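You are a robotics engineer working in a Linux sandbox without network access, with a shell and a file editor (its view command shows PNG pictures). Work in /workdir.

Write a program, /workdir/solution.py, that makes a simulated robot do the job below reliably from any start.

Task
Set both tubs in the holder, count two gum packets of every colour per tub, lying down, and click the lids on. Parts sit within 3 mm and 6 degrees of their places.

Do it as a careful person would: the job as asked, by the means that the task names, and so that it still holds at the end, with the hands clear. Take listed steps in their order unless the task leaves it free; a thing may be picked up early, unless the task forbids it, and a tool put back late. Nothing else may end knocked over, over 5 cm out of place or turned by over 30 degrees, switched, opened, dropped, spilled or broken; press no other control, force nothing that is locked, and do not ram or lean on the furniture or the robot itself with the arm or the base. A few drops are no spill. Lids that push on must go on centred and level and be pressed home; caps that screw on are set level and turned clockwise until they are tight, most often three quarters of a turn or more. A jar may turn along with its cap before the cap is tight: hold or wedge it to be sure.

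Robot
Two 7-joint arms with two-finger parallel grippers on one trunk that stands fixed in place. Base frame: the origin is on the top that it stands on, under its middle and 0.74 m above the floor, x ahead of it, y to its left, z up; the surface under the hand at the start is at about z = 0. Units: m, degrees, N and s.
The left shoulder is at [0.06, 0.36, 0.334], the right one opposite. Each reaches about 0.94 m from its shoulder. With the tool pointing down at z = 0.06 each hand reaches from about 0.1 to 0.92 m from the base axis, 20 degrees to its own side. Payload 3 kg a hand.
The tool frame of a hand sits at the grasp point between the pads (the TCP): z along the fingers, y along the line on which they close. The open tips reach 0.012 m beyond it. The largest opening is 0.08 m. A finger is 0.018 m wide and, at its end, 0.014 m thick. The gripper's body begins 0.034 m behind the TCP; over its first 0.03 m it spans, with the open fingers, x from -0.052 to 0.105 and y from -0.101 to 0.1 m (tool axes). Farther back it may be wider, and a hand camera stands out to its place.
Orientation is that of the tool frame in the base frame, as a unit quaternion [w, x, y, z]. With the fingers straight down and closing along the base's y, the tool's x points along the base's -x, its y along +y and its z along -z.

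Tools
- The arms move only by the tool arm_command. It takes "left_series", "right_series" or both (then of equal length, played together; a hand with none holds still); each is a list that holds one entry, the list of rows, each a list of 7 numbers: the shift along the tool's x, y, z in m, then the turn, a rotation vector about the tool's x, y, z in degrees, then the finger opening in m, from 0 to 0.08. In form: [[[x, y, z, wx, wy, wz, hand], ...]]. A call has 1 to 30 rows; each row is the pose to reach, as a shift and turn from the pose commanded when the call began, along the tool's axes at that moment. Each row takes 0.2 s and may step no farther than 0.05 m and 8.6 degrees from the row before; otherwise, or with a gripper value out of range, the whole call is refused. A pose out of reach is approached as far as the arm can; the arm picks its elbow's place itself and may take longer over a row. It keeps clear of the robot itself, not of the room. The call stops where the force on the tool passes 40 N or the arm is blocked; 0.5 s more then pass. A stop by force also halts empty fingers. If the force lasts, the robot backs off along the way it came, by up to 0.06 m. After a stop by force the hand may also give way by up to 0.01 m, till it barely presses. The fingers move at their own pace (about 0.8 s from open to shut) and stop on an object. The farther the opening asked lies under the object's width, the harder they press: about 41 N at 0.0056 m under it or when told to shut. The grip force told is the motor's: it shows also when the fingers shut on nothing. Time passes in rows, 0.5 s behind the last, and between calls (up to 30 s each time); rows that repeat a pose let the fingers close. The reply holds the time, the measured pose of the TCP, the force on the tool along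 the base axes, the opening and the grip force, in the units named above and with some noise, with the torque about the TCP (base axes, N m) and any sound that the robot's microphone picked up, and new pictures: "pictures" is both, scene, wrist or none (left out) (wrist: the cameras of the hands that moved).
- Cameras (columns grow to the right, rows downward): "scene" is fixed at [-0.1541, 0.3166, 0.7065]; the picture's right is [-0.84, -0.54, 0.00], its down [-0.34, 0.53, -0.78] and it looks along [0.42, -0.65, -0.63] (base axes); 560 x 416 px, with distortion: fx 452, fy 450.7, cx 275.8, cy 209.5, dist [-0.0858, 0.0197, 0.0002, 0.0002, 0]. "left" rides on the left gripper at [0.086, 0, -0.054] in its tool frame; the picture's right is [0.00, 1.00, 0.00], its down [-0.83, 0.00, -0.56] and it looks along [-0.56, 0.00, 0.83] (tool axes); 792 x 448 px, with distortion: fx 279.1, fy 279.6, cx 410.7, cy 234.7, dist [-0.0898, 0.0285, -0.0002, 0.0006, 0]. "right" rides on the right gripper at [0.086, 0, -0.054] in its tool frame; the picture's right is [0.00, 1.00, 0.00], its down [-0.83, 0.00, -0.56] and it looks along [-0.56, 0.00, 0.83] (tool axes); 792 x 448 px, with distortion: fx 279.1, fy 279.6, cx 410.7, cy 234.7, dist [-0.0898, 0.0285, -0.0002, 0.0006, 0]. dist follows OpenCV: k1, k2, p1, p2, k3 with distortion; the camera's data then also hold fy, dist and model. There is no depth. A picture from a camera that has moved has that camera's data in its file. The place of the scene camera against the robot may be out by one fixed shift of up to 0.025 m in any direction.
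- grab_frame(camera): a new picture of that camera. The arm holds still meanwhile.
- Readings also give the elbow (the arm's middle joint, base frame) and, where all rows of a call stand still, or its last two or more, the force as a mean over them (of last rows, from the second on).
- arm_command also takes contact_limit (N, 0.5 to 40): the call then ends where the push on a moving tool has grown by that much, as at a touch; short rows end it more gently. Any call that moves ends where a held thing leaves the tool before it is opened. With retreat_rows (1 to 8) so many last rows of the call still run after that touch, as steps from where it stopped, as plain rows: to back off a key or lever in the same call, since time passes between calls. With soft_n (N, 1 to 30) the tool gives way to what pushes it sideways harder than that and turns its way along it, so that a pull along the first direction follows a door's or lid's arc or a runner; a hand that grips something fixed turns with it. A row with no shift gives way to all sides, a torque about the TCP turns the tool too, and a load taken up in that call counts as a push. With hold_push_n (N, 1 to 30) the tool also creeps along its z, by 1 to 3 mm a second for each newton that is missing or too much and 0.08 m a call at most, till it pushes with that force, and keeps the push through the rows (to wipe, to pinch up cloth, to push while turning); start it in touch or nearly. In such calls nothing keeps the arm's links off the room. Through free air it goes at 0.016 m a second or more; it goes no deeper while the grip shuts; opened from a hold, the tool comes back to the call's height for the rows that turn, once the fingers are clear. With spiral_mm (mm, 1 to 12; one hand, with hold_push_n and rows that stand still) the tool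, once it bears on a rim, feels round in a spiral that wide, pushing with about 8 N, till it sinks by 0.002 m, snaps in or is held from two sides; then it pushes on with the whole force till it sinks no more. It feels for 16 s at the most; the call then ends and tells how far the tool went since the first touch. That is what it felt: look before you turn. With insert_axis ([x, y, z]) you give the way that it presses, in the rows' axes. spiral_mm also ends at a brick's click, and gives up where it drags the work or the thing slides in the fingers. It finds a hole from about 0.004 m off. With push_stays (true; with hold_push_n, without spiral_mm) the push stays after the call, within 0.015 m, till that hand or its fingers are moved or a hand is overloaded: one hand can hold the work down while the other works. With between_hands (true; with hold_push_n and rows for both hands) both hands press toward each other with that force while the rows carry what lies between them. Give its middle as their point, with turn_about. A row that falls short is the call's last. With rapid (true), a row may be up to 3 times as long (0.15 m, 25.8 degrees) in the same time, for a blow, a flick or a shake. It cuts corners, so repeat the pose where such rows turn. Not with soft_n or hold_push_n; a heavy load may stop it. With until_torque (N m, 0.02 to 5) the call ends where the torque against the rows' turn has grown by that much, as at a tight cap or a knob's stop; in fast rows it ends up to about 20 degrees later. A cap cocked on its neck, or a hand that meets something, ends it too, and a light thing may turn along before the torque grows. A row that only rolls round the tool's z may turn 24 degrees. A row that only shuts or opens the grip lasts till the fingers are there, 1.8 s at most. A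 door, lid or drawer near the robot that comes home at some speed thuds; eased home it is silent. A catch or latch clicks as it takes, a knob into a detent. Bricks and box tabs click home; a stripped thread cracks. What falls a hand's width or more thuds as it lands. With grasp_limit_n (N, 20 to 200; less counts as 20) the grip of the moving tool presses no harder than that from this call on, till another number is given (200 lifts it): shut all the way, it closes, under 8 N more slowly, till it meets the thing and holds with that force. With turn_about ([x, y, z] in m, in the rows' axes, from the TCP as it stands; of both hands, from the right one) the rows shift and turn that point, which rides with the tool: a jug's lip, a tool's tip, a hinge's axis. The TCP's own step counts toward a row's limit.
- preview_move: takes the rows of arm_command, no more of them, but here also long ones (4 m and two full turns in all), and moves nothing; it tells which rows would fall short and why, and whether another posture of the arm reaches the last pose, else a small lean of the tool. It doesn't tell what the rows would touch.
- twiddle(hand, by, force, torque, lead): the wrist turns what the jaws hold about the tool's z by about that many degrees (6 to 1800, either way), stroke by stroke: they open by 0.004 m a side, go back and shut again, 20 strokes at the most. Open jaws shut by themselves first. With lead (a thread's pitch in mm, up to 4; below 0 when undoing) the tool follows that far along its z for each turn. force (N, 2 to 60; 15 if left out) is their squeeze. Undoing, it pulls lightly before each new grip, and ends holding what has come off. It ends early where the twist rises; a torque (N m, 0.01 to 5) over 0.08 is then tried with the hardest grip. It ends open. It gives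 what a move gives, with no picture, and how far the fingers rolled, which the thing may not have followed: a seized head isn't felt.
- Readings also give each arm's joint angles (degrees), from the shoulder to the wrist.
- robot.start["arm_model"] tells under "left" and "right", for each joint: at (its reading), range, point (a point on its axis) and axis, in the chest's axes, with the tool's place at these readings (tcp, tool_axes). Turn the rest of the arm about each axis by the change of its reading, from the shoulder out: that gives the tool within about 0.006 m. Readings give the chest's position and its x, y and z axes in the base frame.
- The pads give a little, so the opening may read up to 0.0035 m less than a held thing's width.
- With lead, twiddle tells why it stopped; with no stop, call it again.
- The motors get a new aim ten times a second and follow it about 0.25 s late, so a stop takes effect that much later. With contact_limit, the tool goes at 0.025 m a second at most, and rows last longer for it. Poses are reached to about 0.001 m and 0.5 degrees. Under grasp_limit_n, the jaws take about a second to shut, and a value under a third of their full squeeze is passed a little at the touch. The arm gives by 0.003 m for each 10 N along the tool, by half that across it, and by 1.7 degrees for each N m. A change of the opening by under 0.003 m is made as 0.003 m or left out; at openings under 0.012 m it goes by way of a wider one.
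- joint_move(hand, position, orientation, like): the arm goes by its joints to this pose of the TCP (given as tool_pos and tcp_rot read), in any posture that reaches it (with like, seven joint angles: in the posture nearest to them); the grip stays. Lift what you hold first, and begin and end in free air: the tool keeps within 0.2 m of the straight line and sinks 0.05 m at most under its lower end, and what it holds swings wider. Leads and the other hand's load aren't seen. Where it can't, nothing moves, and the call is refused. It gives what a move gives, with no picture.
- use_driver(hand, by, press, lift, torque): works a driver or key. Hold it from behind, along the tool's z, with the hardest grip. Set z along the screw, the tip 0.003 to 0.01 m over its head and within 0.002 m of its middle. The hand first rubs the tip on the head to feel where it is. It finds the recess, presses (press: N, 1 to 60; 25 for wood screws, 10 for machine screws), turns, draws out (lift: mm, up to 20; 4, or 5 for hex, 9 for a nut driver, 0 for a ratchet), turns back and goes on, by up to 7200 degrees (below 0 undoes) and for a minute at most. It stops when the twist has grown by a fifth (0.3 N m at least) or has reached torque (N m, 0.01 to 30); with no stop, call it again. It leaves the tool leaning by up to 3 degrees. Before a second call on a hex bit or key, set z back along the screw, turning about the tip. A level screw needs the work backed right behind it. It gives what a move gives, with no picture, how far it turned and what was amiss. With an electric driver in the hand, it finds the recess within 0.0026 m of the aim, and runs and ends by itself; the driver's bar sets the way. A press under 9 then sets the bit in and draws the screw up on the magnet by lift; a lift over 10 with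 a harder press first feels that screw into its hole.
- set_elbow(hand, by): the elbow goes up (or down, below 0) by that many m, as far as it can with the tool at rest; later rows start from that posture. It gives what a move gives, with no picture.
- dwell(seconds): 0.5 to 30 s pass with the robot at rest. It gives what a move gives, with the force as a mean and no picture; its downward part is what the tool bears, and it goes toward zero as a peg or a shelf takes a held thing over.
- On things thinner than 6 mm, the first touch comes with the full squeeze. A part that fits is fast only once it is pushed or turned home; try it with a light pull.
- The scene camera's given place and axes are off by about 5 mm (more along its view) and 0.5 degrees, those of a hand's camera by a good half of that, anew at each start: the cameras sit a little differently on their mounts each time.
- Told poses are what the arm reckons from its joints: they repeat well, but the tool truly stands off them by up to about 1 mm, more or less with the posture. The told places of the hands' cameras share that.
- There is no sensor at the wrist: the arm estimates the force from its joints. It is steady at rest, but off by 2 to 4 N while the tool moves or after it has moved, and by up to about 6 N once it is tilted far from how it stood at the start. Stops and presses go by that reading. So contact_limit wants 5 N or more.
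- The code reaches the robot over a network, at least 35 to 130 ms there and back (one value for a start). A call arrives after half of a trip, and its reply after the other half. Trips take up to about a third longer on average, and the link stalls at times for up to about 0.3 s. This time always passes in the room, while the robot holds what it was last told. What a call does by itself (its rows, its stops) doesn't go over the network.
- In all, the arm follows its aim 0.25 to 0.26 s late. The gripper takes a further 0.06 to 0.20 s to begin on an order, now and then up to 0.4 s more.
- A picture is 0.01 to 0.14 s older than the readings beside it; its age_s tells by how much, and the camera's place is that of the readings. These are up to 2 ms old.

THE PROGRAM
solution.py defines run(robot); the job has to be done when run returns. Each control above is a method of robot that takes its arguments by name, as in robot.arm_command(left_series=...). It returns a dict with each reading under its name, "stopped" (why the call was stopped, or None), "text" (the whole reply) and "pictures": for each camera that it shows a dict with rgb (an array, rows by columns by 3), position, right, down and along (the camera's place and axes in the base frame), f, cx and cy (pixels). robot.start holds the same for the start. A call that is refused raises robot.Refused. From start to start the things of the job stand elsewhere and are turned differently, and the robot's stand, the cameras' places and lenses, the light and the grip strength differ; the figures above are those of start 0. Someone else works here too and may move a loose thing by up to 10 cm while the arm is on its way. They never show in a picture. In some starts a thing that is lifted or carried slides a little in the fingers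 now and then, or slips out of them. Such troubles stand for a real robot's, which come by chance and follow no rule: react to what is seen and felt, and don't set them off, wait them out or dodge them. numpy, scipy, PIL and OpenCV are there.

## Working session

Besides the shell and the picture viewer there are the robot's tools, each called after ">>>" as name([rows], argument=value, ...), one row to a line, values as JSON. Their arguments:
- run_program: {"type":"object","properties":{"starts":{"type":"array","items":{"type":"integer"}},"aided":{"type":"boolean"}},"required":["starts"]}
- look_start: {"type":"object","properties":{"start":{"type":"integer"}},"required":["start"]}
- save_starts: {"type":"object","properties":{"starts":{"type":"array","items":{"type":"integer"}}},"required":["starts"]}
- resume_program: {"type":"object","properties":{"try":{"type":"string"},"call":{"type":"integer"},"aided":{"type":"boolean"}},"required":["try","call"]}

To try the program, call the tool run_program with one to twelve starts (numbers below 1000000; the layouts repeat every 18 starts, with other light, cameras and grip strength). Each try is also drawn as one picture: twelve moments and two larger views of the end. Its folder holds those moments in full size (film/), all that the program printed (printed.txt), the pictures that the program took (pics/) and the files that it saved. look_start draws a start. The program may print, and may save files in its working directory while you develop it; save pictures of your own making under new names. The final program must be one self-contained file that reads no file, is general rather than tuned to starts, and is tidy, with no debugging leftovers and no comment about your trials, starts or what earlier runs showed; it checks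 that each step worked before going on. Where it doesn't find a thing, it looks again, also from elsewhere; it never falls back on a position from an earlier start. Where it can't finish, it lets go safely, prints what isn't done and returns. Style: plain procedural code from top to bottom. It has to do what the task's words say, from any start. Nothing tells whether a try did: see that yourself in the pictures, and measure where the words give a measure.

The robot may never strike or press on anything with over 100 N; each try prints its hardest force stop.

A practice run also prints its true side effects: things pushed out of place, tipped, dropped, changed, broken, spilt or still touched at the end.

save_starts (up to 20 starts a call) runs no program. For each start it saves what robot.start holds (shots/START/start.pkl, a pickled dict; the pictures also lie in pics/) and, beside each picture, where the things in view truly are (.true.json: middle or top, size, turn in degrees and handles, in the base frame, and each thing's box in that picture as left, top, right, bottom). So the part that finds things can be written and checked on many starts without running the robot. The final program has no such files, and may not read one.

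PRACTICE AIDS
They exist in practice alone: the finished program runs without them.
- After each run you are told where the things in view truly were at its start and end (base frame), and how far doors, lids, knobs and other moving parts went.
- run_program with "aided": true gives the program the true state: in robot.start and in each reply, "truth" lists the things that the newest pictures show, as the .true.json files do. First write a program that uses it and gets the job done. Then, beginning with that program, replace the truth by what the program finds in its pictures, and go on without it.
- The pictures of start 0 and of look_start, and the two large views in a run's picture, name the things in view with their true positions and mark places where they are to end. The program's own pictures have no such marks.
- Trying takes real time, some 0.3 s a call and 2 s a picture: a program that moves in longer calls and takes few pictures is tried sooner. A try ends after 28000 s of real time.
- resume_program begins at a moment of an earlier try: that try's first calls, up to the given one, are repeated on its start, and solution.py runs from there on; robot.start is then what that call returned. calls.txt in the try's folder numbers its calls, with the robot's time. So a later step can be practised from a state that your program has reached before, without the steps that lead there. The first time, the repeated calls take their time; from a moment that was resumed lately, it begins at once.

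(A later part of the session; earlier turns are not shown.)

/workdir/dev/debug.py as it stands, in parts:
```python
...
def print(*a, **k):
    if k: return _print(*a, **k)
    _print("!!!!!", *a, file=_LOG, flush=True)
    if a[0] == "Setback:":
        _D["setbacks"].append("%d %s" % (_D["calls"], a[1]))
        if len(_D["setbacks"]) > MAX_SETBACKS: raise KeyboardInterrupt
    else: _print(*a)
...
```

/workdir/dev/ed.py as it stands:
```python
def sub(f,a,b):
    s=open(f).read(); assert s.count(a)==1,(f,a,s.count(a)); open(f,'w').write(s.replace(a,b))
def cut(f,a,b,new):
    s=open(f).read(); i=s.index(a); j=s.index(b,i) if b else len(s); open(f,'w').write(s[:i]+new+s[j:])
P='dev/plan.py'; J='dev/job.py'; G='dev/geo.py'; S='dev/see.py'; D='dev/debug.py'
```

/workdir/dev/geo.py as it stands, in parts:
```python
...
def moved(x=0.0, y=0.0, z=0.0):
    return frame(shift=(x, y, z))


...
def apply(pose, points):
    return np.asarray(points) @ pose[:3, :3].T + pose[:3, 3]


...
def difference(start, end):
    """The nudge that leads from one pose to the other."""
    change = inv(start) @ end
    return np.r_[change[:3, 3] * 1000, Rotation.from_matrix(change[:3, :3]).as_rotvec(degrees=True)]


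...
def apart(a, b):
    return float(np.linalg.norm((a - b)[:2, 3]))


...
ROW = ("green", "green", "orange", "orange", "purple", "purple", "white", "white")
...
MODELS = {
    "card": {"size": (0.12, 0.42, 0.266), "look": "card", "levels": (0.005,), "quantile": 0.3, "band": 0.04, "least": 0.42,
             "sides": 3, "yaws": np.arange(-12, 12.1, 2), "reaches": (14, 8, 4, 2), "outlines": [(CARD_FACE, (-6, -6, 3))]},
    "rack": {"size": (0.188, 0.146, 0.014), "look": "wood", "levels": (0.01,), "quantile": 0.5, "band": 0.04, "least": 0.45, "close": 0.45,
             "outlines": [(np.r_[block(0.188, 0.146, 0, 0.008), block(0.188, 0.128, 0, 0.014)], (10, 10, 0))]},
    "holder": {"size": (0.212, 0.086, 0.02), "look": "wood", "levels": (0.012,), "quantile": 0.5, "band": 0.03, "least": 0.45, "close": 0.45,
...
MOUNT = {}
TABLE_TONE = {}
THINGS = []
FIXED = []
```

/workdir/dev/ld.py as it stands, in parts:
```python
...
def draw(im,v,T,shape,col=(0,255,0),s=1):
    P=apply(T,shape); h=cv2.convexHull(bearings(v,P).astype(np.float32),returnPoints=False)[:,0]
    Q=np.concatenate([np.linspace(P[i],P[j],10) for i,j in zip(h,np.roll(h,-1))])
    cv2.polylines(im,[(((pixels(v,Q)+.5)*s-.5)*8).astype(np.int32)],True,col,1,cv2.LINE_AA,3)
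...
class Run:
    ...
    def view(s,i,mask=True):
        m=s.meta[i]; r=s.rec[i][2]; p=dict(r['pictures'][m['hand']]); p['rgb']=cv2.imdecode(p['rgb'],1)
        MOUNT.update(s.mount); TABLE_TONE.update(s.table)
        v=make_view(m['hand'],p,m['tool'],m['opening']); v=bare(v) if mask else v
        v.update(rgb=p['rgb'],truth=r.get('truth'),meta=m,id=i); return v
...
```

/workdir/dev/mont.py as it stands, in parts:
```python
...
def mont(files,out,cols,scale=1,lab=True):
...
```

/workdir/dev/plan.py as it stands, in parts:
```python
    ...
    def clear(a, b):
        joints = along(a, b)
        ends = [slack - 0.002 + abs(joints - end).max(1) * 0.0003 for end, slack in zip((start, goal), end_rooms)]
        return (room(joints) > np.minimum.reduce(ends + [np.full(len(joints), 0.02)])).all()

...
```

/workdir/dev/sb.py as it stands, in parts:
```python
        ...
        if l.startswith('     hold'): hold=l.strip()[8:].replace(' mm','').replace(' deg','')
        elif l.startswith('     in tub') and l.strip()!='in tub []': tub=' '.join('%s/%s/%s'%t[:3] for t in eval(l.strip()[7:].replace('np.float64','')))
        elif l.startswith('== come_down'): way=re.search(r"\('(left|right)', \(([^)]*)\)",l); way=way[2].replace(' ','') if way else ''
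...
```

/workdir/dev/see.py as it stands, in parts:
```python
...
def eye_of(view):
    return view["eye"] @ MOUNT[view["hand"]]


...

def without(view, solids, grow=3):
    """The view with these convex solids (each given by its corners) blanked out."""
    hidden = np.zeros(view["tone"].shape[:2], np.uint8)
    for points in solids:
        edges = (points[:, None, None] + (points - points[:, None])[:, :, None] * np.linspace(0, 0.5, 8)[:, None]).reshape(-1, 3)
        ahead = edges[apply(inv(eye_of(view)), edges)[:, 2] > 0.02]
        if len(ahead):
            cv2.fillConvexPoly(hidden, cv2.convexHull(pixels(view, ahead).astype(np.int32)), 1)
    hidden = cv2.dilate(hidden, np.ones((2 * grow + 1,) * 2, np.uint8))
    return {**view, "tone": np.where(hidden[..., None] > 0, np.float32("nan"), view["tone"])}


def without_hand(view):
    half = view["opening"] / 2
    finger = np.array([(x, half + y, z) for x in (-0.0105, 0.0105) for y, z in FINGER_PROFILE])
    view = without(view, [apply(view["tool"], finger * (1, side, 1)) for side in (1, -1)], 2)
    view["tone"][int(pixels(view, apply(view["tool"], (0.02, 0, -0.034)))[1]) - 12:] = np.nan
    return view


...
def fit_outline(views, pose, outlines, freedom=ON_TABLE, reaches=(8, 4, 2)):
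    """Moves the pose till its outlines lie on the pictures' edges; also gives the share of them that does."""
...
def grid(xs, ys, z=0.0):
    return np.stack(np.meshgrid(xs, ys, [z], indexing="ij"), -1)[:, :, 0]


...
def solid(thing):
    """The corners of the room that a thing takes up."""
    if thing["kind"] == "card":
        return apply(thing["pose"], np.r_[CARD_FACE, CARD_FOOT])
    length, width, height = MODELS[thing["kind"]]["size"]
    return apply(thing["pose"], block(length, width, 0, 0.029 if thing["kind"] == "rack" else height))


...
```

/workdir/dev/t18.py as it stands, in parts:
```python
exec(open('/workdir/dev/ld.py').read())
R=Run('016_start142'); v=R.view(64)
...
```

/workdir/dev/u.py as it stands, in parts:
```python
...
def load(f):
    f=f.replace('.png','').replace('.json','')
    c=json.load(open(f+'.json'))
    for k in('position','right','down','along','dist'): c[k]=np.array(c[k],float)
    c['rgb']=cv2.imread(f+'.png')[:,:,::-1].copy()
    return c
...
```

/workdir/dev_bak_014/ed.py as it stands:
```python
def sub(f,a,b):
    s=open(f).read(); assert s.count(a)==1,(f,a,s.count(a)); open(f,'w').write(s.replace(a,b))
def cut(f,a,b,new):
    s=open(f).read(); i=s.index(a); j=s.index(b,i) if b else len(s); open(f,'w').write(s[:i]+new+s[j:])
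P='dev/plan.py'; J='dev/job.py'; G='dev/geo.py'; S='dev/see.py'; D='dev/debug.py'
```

```bash
cd /workdir && cat > /tmp/e5.py <<'EOF'
exec(open('dev/ed.py').read())
cut(S,'def without(view','def without_hand(','''def unbent(view):
    """For each pixel, where it would lie in a wide picture without distortion."""
    if view["hand"] not in UNBENT:
        height, width = view["tone"].shape[:2]
        matrix = np.c_[np.r_[np.diag(view["focus"]), [(0, 0)]], np.r_[view["middle"], 1]]
        at = grid(np.arange(width), np.arange(height))[..., :2].transpose(1, 0, 2).reshape(-1, 1, 2)
        flat = cv2.undistortPoints(at, matrix, np.array(view["dist"], float)).reshape(height, width, 2)
        UNBENT[view["hand"]] = (flat * 300 + (700, 450)).astype(np.float32)
    return UNBENT[view["hand"]]


def without(view, solids, grow=3):
    """The view with these convex solids (each given by its corners) blanked out."""
    hidden = np.zeros((900, 1400), np.uint8)
    for points in solids:
        edges = (points[:, None, None] + (points - points[:, None])[:, :, None] * np.linspace(0, 0.5, 8)[:, None]).reshape(-1, 3)
        local = apply(inv(eye_of(view)), edges)
        ahead = local[local[:, 2] > 0.02]
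        if len(ahead):
            cv2.fillConvexPoly(hidden, cv2.convexHull((ahead[:, :2] / ahead[:, 2:] * 300 + (700, 450)).round().astype(np.int32)), 1)
    hidden = cv2.dilate(cv2.remap(hidden, unbent(view), None, cv2.INTER_NEAREST), np.ones((2 * grow + 1,) * 2, np.uint8))
    return {**view, "tone": np.where(hidden[..., None] > 0, np.float32("nan"), view["tone"])}


''')
sub(G,'TABLE_TONE = {}\n','UNBENT = {}\nTABLE_TONE = {}\n')
sub('dev/ld.py','MOUNT.update(s.mount);','UNBENT.clear(); MOUNT.update(s.mount);')
EOF
python3 /tmp/e5.py; cat > dev/t19.py <<'EOF'
exec(open('/workdir/dev/ld.py').read())
R=Run('016_start142'); v=R.view(64)
print([round(float(np.isnan(without(v,[solid(t)],1)['tone'][...,0]).mean()),2) for t in v['meta']['things'] if t['kind'] not in ROW])
ims=[]; C=[]
for f in sorted(glob.glob('runs/01[46]_*')):
    R=Run(f[5:])
    for i,m in R.meta.items():
        if m['load'] and m['load']['kind']=='tub' and 'seat_tub' in m['who'] and 'set_down' not in m['who']:
            v=R.view(i); P=m['tool']@m['load']['hold']; T=[t for t in v['truth'] if t['name'].endswith('tub') and apart(moved(*t['centre']),P)<0.02]
            if not T: continue
            true=(apply(inv(P),T[0]['centre'])-(0,0,0.033))*1000
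            C.append((f[-3:],i,{k:v[k] for k in v if k not in('truth','meta')},P,true,dict(MOUNT),dict(TABLE_TONE)))
            if f[5:8]=='016' and len(ims)<8 and i>70:
                im=v['rgb'][:,:,::-1].copy(); draw(im,v,P@moved(*true/1000),MODELS['tub']['outlines'][0][0]); ims.append(im[40:400,220:600])
pickle.dump(C,open('v/held.pkl','wb')); print(len(C),[round(c[4][0],1) for c in C]); mont(ims,'v/a.png',4)
EOF
python3 dev/t19.py | sed 's/np.float64//g; s/[()]//g'
```

```text
[0.32, 0.16, 0.21, 0.16, 0.25, 0.17, 0.16, 0.21, 0.2]
55 [0.5, -0.4, 0.1, 0.0, -0.1, 3.0, 0.9, -3.1, 2.9, -3.5, 1.4, -1.4, 0.9, 0.9, -0.4, -2.0, -0.3, -1.4, 1.4, -2.2, -2.7, 0.6, 1.2, 1.1, 0.1, -0.3, 1.0, -1.5, 0.9, -0.8, 0.9, -1.5, 0.2, 0.8, -3.5, 3.8, -0.2, 0.1, 0.3, -1.9, 1.2, -1.0, -0.1, -0.6, -1.7, -2.1, 1.9, -0.0, 0.9, -1.7, -1.1, -0.2, 0.1, -0.2, -0.5]
```

View /workdir/v/a.png

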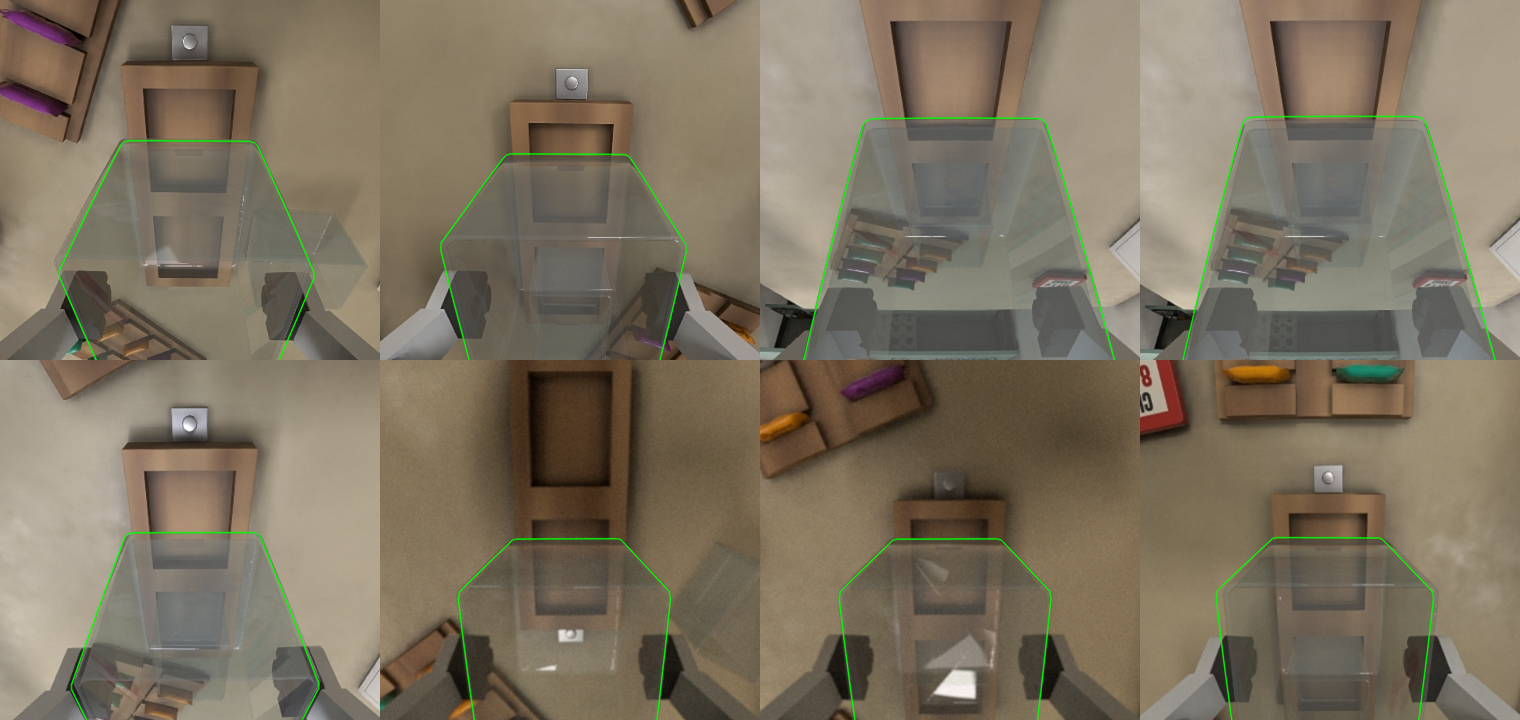

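```bash
cd /workdir && cat > dev/t20.py <<'EOF'
exec(open('/workdir/dev/ld.py').read())
C=pickle.load(open('v/held.pkl','rb'))
for fr,re in (((8,0.5,2,0,3,0),(16,8,4,2)),((8,0.5,0.5,0,0.5,0),(12,6,3,2)),((8,1,0,0,0,1),(12,6,3,2)),((8,1,1,0,1,1),(12,6,3,2))):
    E=[]
    for n,i,v,P,true,m,tt in C:
        MOUNT.update(m); TABLE_TONE.update(tt)
        pose,sup=fit_outline([v],P,MODELS['tub']['outlines'],fr,re); d=difference(P,pose); E.append((d[0]-true[0],sup,true[0],d[4],d[2]))
    E=np.array(E); print(fr,'rms %.2f max %.1f'%(np.sqrt((E[:,0]**2).mean()),abs(E[:,0]).max()),'raw rms %.2f'%np.sqrt((E[:,2]**2).mean()),'sup',np.percentile(E[:,1],[0,10,50]),'pitch',abs(E[:,3]).max().round(1)); print('  ',np.sort(E[:,0])[[0,1,2,3,-4,-3,-2,-1]].round(1))
EOF
python3 dev/t20.py
```

```text
(8, 0.5, 2, 0, 3, 0) rms 2.73 max 6.2 raw rms 1.52 sup [0.425 0.485 0.621] pitch 7.0
   [-6.2 -5.5 -4.9 -4.8  4.6  4.9  5.1  5.9]
(8, 0.5, 0.5, 0, 0.5, 0) rms 2.38 max 5.9 raw rms 1.52 sup [0.423 0.506 0.66 ] pitch 7.0
   [-4.9 -4.7 -4.2 -4.2  3.8  3.9  5.1  5.9]
(8, 1, 0, 0, 0, 1) rms 1.34 max 3.2 raw rms 1.52 sup [0.422 0.5   0.602] pitch 0.0
   [-3.2 -3.  -2.6 -2.2  2.1  2.1  2.8  3. ]
(8, 1, 1, 0, 1, 1) rms 2.52 max 5.9 raw rms 1.52 sup [0.44  0.508 0.652] pitch 7.1
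   [-4.9 -4.8 -4.5 -4.4  4.1  4.3  5.1  5.9]
```

```bash
cd /workdir; wc -l dev/*.py; cat dev/build.sh; cat dev/head.py dev/geo.py
```

```text
    93 dev/debug.py
     5 dev/ed.py
    43 dev/exp1.py
    69 dev/exp2.py
    91 dev/exp3.py
    71 dev/exp4.py
    31 dev/exp5.py
    45 dev/exp_base.py
   157 dev/geo.py
     7 dev/head.py
   581 dev/job.py
    69 dev/kin.py
    50 dev/kin1.py
     8 dev/lay.py
    55 dev/ld.py
    30 dev/mkq.py
    15 dev/mont.py
   361 dev/plan.py
    46 dev/probe1.py
    14 dev/rows.py
    13 dev/sb.py
   307 dev/see.py
    69 dev/see0.py
    21 dev/t1.py
    23 dev/t10.py
    12 dev/t11.py
    18 dev/t12.py
    16 dev/t13.py
    14 dev/t14.py
    24 dev/t15.py
    18 dev/t16.py
    15 dev/t17.py
    16 dev/t18.py
    15 dev/t19.py
    30 dev/t2.py
     8 dev/t20.py
    11 dev/t3.py
    29 dev/t4.py
    18 dev/t5.py
    23 dev/t6.py
    30 dev/t7.py
     7 dev/t8.py
    31 dev/t9.py
    15 dev/t_col.py
    27 dev/t_col2.py
    37 dev/t_dims.py
    51 dev/t_dims2.py
    36 dev/t_dims3.py
    12 dev/t_kin.py
    20 dev/t_pad.py
    48 dev/t_pad2.py
    49 dev/u.py
  2904 total
#!/bin/bash
cd /workdir; cat dev/head.py dev/geo.py dev/kin1.py dev/see.py dev/plan.py dev/job.py > solution.py
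[ "$1" = final ] || cat dev/debug.py >> solution.py
python3 -c "import ast;ast.parse(open('solution.py').read())" && wc solution.py
import itertools

import cv2
import numpy as np
from numpy.linalg import inv, norm
from scipy.optimize import least_squares
from scipy.spatial.transform import Rotation


# ---------------------------------------------------------------- poses and shapes

def frame(axis="z", degrees=0.0, shift=(0, 0, 0)):
    angle = np.radians(np.asarray(degrees, float))
    pose = np.zeros(angle.shape + (4, 4)) + np.eye(4)
    i, j = {"x": (1, 2), "y": (2, 0), "z": (0, 1)}[axis]
    pose[..., i, i] = pose[..., j, j] = np.cos(angle)
    pose[..., j, i] = np.sin(angle)
    pose[..., i, j] = -np.sin(angle)
    pose[..., :3, 3] = shift
    return pose


def moved(x=0.0, y=0.0, z=0.0):
    return frame(shift=(x, y, z))


def down(z, turn=0.0, pitch=0.0, roll=0.0, x=0.0, y=0.0):
    """A tool pose with the fingers pointing down, or leaning from there by pitch and roll."""
    return frame("z", turn, (x, y, z)) @ frame("y", 180 + pitch) @ frame("x", roll)


def apply(pose, points):
    return np.asarray(points) @ pose[:3, :3].T + pose[:3, 3]


def nudge(change):
    """A change of pose, given as a shift in mm and a rotation vector in degrees."""
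    pose = moved(*np.asarray(change[:3]) / 1000)
    pose[:3, :3] = cv2.Rodrigues(np.radians(np.asarray(change[3:], float)))[0]
    return pose


def difference(start, end):
    """The nudge that leads from one pose to the other."""
    change = inv(start) @ end
    return np.r_[change[:3, 3] * 1000, Rotation.from_matrix(change[:3, :3]).as_rotvec(degrees=True)]


def between(start, end, count):
    return [start @ nudge(difference(start, end) * k / count) for k in range(1, count + 1)]


def apart(a, b):
    return float(np.linalg.norm((a - b)[:2, 3]))


def turned_like(pose, other):
    """All the things look the same after half a turn: the one of the two poses that is nearer to the other."""
    return pose if pose[:3, 0] @ other[:3, 0] >= 0 else pose @ frame("z", 180)


def block(length, width, low, high, corner=0.0):
    turn = np.radians((0, 30, 60, 90) if corner else (0,))
    arc = np.c_[length / 2 - corner + corner * np.cos(turn), width / 2 - corner + corner * np.sin(turn)]
    return np.array([(x * i, y * j, z) for x, y in arc for i in (1, -1) for j in (1, -1) for z in {low, high}])


def corners(box):
    pose, half = box
    return apply(pose, block(2 * half[0], 2 * half[1], -half[2], half[2]))


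# ---------------------------------------------------------------- the robot's build

HANDS = ("right", "left")
OTHER = {"left": "right", "right": "left"}
ARM_FOOT = {"left": np.array([0.06, 0.36, 0.001]), "right": np.array([0.06, -0.36, 0.001])}
LINK_A = (0, 0, 0, 0.0825, -0.0825, 0, 0.088)
LINK_D = (0.333, 0, 0.316, 0, 0.384, 0, 0)
LINK_TWIST = (0, -90, 90, 90, -90, 90, 90)
WRIST_TO_TCP = 0.207
JOINT_SIGN = {"left": np.array([-1, 1, -1, -1, -1, -1, -1]), "right": np.array([1, 1, 1, -1, 1, -1, 1])}
JOINT_ZERO = {"left": np.array([0, 0, 0, 0, 0, 180, -45]), "right": np.array([0, 0, 0, 0, 0, 180, 45])}
JOINT_LOW = np.array([-164, -99, -164, 6, -164, -33, -209])
JOINT_HIGH = np.array([164, 99, 164, 174, 164, 179, 119])
PARKED = np.array([-150.0, 4, 50, 130, 3, 47, -10])

# Balls that cover the robot: (link,) middle, radius. Those of the feet include the room that the robot keeps from them.
ARM_BALLS = np.array([
    (1, 0, -0.06, 0, 0.065), (1, 0, -0.02, -0.07, 0.06), (1, 0, 0, -0.12, 0.06), (1, 0, 0, -0.16, 0.06),
    (2, 0, 0, 0.06, 0.065), (2, 0, -0.07, 0.03, 0.06), (2, 0, -0.15, 0, 0.06),
    (3, 0, 0, -0.08, 0.06), (3, 0.04, 0.03, -0.03, 0.06), (3, 0.0825, 0.055, 0, 0.06),
    (4, 0, 0, 0.055, 0.06), (4, -0.04, 0.04, 0.03, 0.06), (4, -0.0825, 0.09, 0, 0.06),
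    (5, 0, 0, -0.23, 0.06), (5, 0, 0.04, -0.17, 0.05), (5, 0, 0.07, -0.11, 0.04), (5, 0, 0.08, -0.055, 0.045), (5, 0, 0.075, 0, 0.055),
    (6, 0, 0, 0, 0.055), (6, 0.045, 0, 0, 0.05), (6, 0.088, 0.035, 0, 0.05), (6, 0.088, -0.02, 0, 0.05), (7, 0, 0, 0.075, 0.047),
    (8, 0, -0.07, -0.09, 0.03), (8, 0, 0, -0.09, 0.03), (8, 0, 0.07, -0.09, 0.03), (8, 0.087, 0, -0.056, 0.02)])
UPPER_ARM, FOREARM = slice(0, 7), slice(15, None)
HAND_BALLS = np.array([(x, y, -0.046, 0.012) for x in (-0.011, 0.011) for y in np.linspace(-0.09, 0.09, 15)]
                      + [(0, y, z, 0.033) for z in (-0.075, -0.115) for y in np.linspace(-0.07, 0.07, 6)]
                      + [(0.087, 0, -0.056, 0.022), (0.066, 0, -0.08, 0.016), (0.046, 0, -0.1, 0.016)])
FINGER_BALLS = np.array([(x, y, z, r) for x in (-0.003, 0.003) for y, z, r in ((0.007, 0.005, 0.007), (0.009, -0.008, 0.009), (0.013, -0.023, 0.012))])
FOOT_BALLS = np.array([(foot[0] + x, foot[1], z, r) for foot in ARM_FOOT.values() for x, z, r in (
    (0.002, 0.01, 0.104), (0.002, 0.04, 0.104), (0.002, 0.07, 0.097), (0.002, 0.1, 0.097), (0.002, 0.13, 0.079),
    (0, 0.16, 0.056), (0, 0.19, 0.056), (0, 0.22, 0.056), (-0.07, 0.05, 0.09))])
MAST_BOXES = [(moved(0, 0.003, 0.06), np.array([0.045, 0.045, 0.06])), (moved(-0.01, 0.003, 0.13), np.array([0.088, 0.028, 0.022])),
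              (frame("y", -11.7, (-0.088, 0.01, 0.55)), np.array([0.025, 0.025, 0.45]))]
FOOT_BOXES = [(moved(foot[0] + x, foot[1], z), half) for foot in ARM_FOOT.values()
              for x, z, half in ((-0.04, 0.02, (0.113, 0.09, 0.02)), (0, 0.17, (0.06, 0.06, 0.17)))]
CAMERA = (0.086, 0, -0.054)
OPEN_PAD = np.array([(x, y, z) for x in (-9.45, 9.45) for y in (41, 48.93) for z in (-4.85, 9.1)]) / 1000
FINGER_PROFILE = ((0, 0.0105), (0.011, 0.0105), (0.027, -0.036), (0.002, -0.036), (0, -0.006))


# ---------------------------------------------------------------- the things of the job
# A thing's frame lies under its middle, with x along its length.

ROW = ("green", "green", "orange", "orange", "purple", "purple", "white", "white")
POCKETS = (moved(0.052, 0, 0.008), moved(-0.052, 0, 0.008))
SLOTS = [frame("z", 90, (x, y, 0.0085)) for x in (-0.069, -0.023, 0.023, 0.069) for y in (-0.039, 0.039)]
PACKET_LIFT = 0.013
# The order in which the packets go in, and the strokes along the tub (mm) with which each pushes the others into the row.
FILLING = [ROW[k] for k in (0, 1, 2, 7, 6, 5, 3, 4)]
STROKES = ((6.3, 6.8), (-4.4, 6.8), (-4.4, 6.8), (-4.4, 6.8, -6.8), (4.4, -6.8), (4.4, -6.8), (4.4, -6.8, 6), (-4.4,))
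LID_ON_TUB = moved(z=0.0585)
CARD_FACE = np.array([(x, y, z) for x, z in ((-0.06, 0.001), (0.087, 0.266)) for y in (0.21, -0.21)])
CARD_FOOT = np.r_[CARD_FACE[:2], CARD_FACE[:2] + (0.196, 0, 0)]
PACKET = np.r_[block(0.04, 0.001, 0.001, 0.02), block(0.032, 0.005, 0.002, 0.019), block(0.025, 0.0076, 0.004, 0.017)]
CLUTTER_HEIGHT = 0.16
WORK_AREA = (-0.04, 0.72, -0.95, 1.15)

# look, levels, quantile, window, band: how a thing shows on a chart of the table. outlines: its shapes, each with the
# step in colour from outside to inside. least: how well it has to fit.
MODELS = {
    "card": {"size": (0.12, 0.42, 0.266), "look": "card", "levels": (0.005,), "quantile": 0.3, "band": 0.04, "least": 0.42,
             "sides": 3, "yaws": np.arange(-12, 12.1, 2), "reaches": (14, 8, 4, 2), "outlines": [(CARD_FACE, (-6, -6, 3))]},
    "rack": {"size": (0.188, 0.146, 0.014), "look": "wood", "levels": (0.01,), "quantile": 0.5, "band": 0.04, "least": 0.45, "close": 0.45,
             "outlines": [(np.r_[block(0.188, 0.146, 0, 0.008), block(0.188, 0.128, 0, 0.014)], (10, 10, 0))]},
    "holder": {"size": (0.212, 0.086, 0.02), "look": "wood", "levels": (0.012,), "quantile": 0.5, "band": 0.03, "least": 0.45, "close": 0.45,
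               "outlines": [(block(0.212, 0.086, 0, 0.02), (10, 10, 0))]},
    "lid": {"size": (0.078, 0.058, 0.016), "look": "red", "levels": (0.014,), "quantile": 0.5, "band": 0.009, "least": 0.48, "close": 0.5,
            "outlines": [(block(0.078, 0.058, 0.0075, 0.0155, 0.005), (2, 0, 0)), (block(0.06, 0.04, 0.016, 0.016), (-2, 0, 0))]},
    "tub": {"size": (0.078, 0.058, 0.066), "look": "clear", "levels": (0.005, 0.06), "quantile": 0.35, "window": 0.25, "band": 0.025,
            "least": 0.25, "close": 0.4, "turns": (0, 90), "reaches": (14, 8, 4, 2), "outlines": [(block(0.078, 0.058, 0, 0.066, 0.004), (-15, -15, 0))]},
    "clutter": {"size": (0.03, 0.03), "look": "odd", "levels": (0.02,), "quantile": 0.3, "window": 0.4},
    **{colour: {"size": (0.046, 0.008, 0.021), "look": colour, "levels": (0.004, 0.017), "quantile": 0.3, "band": 0.004, "least": 0.35, "close": 0.28,
                "outlines": [(PACKET, edge)]}
       for colour, edge in (("green", (-2, 0, 0)), ("orange", (0, 2, 0)), ("purple", (0, -2.5, 0)), ("white", (-4, -6, 0)))},
}
ON_TABLE = (30, 30, 0, 0, 0, 20)
SIDEWAYS = (0, 1, 0, 0, 0, 1)
SURVEYS = ((0.36, 22), (0.3, 35), (0.42, 10))
HOVER = 0.14
READY = 0.034
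SLID = ("lid", "rack")
EASY, HARD = 15, 25

# What the program has found out so far.
LINK = {}
ARMS = {hand: {"order": 0.08, "load": None, "refused": [], "offset": np.eye(4)} for hand in HANDS}
MOUNT = {}
UNBENT = {}
TABLE_TONE = {}
THINGS = []
FIXED = []
```

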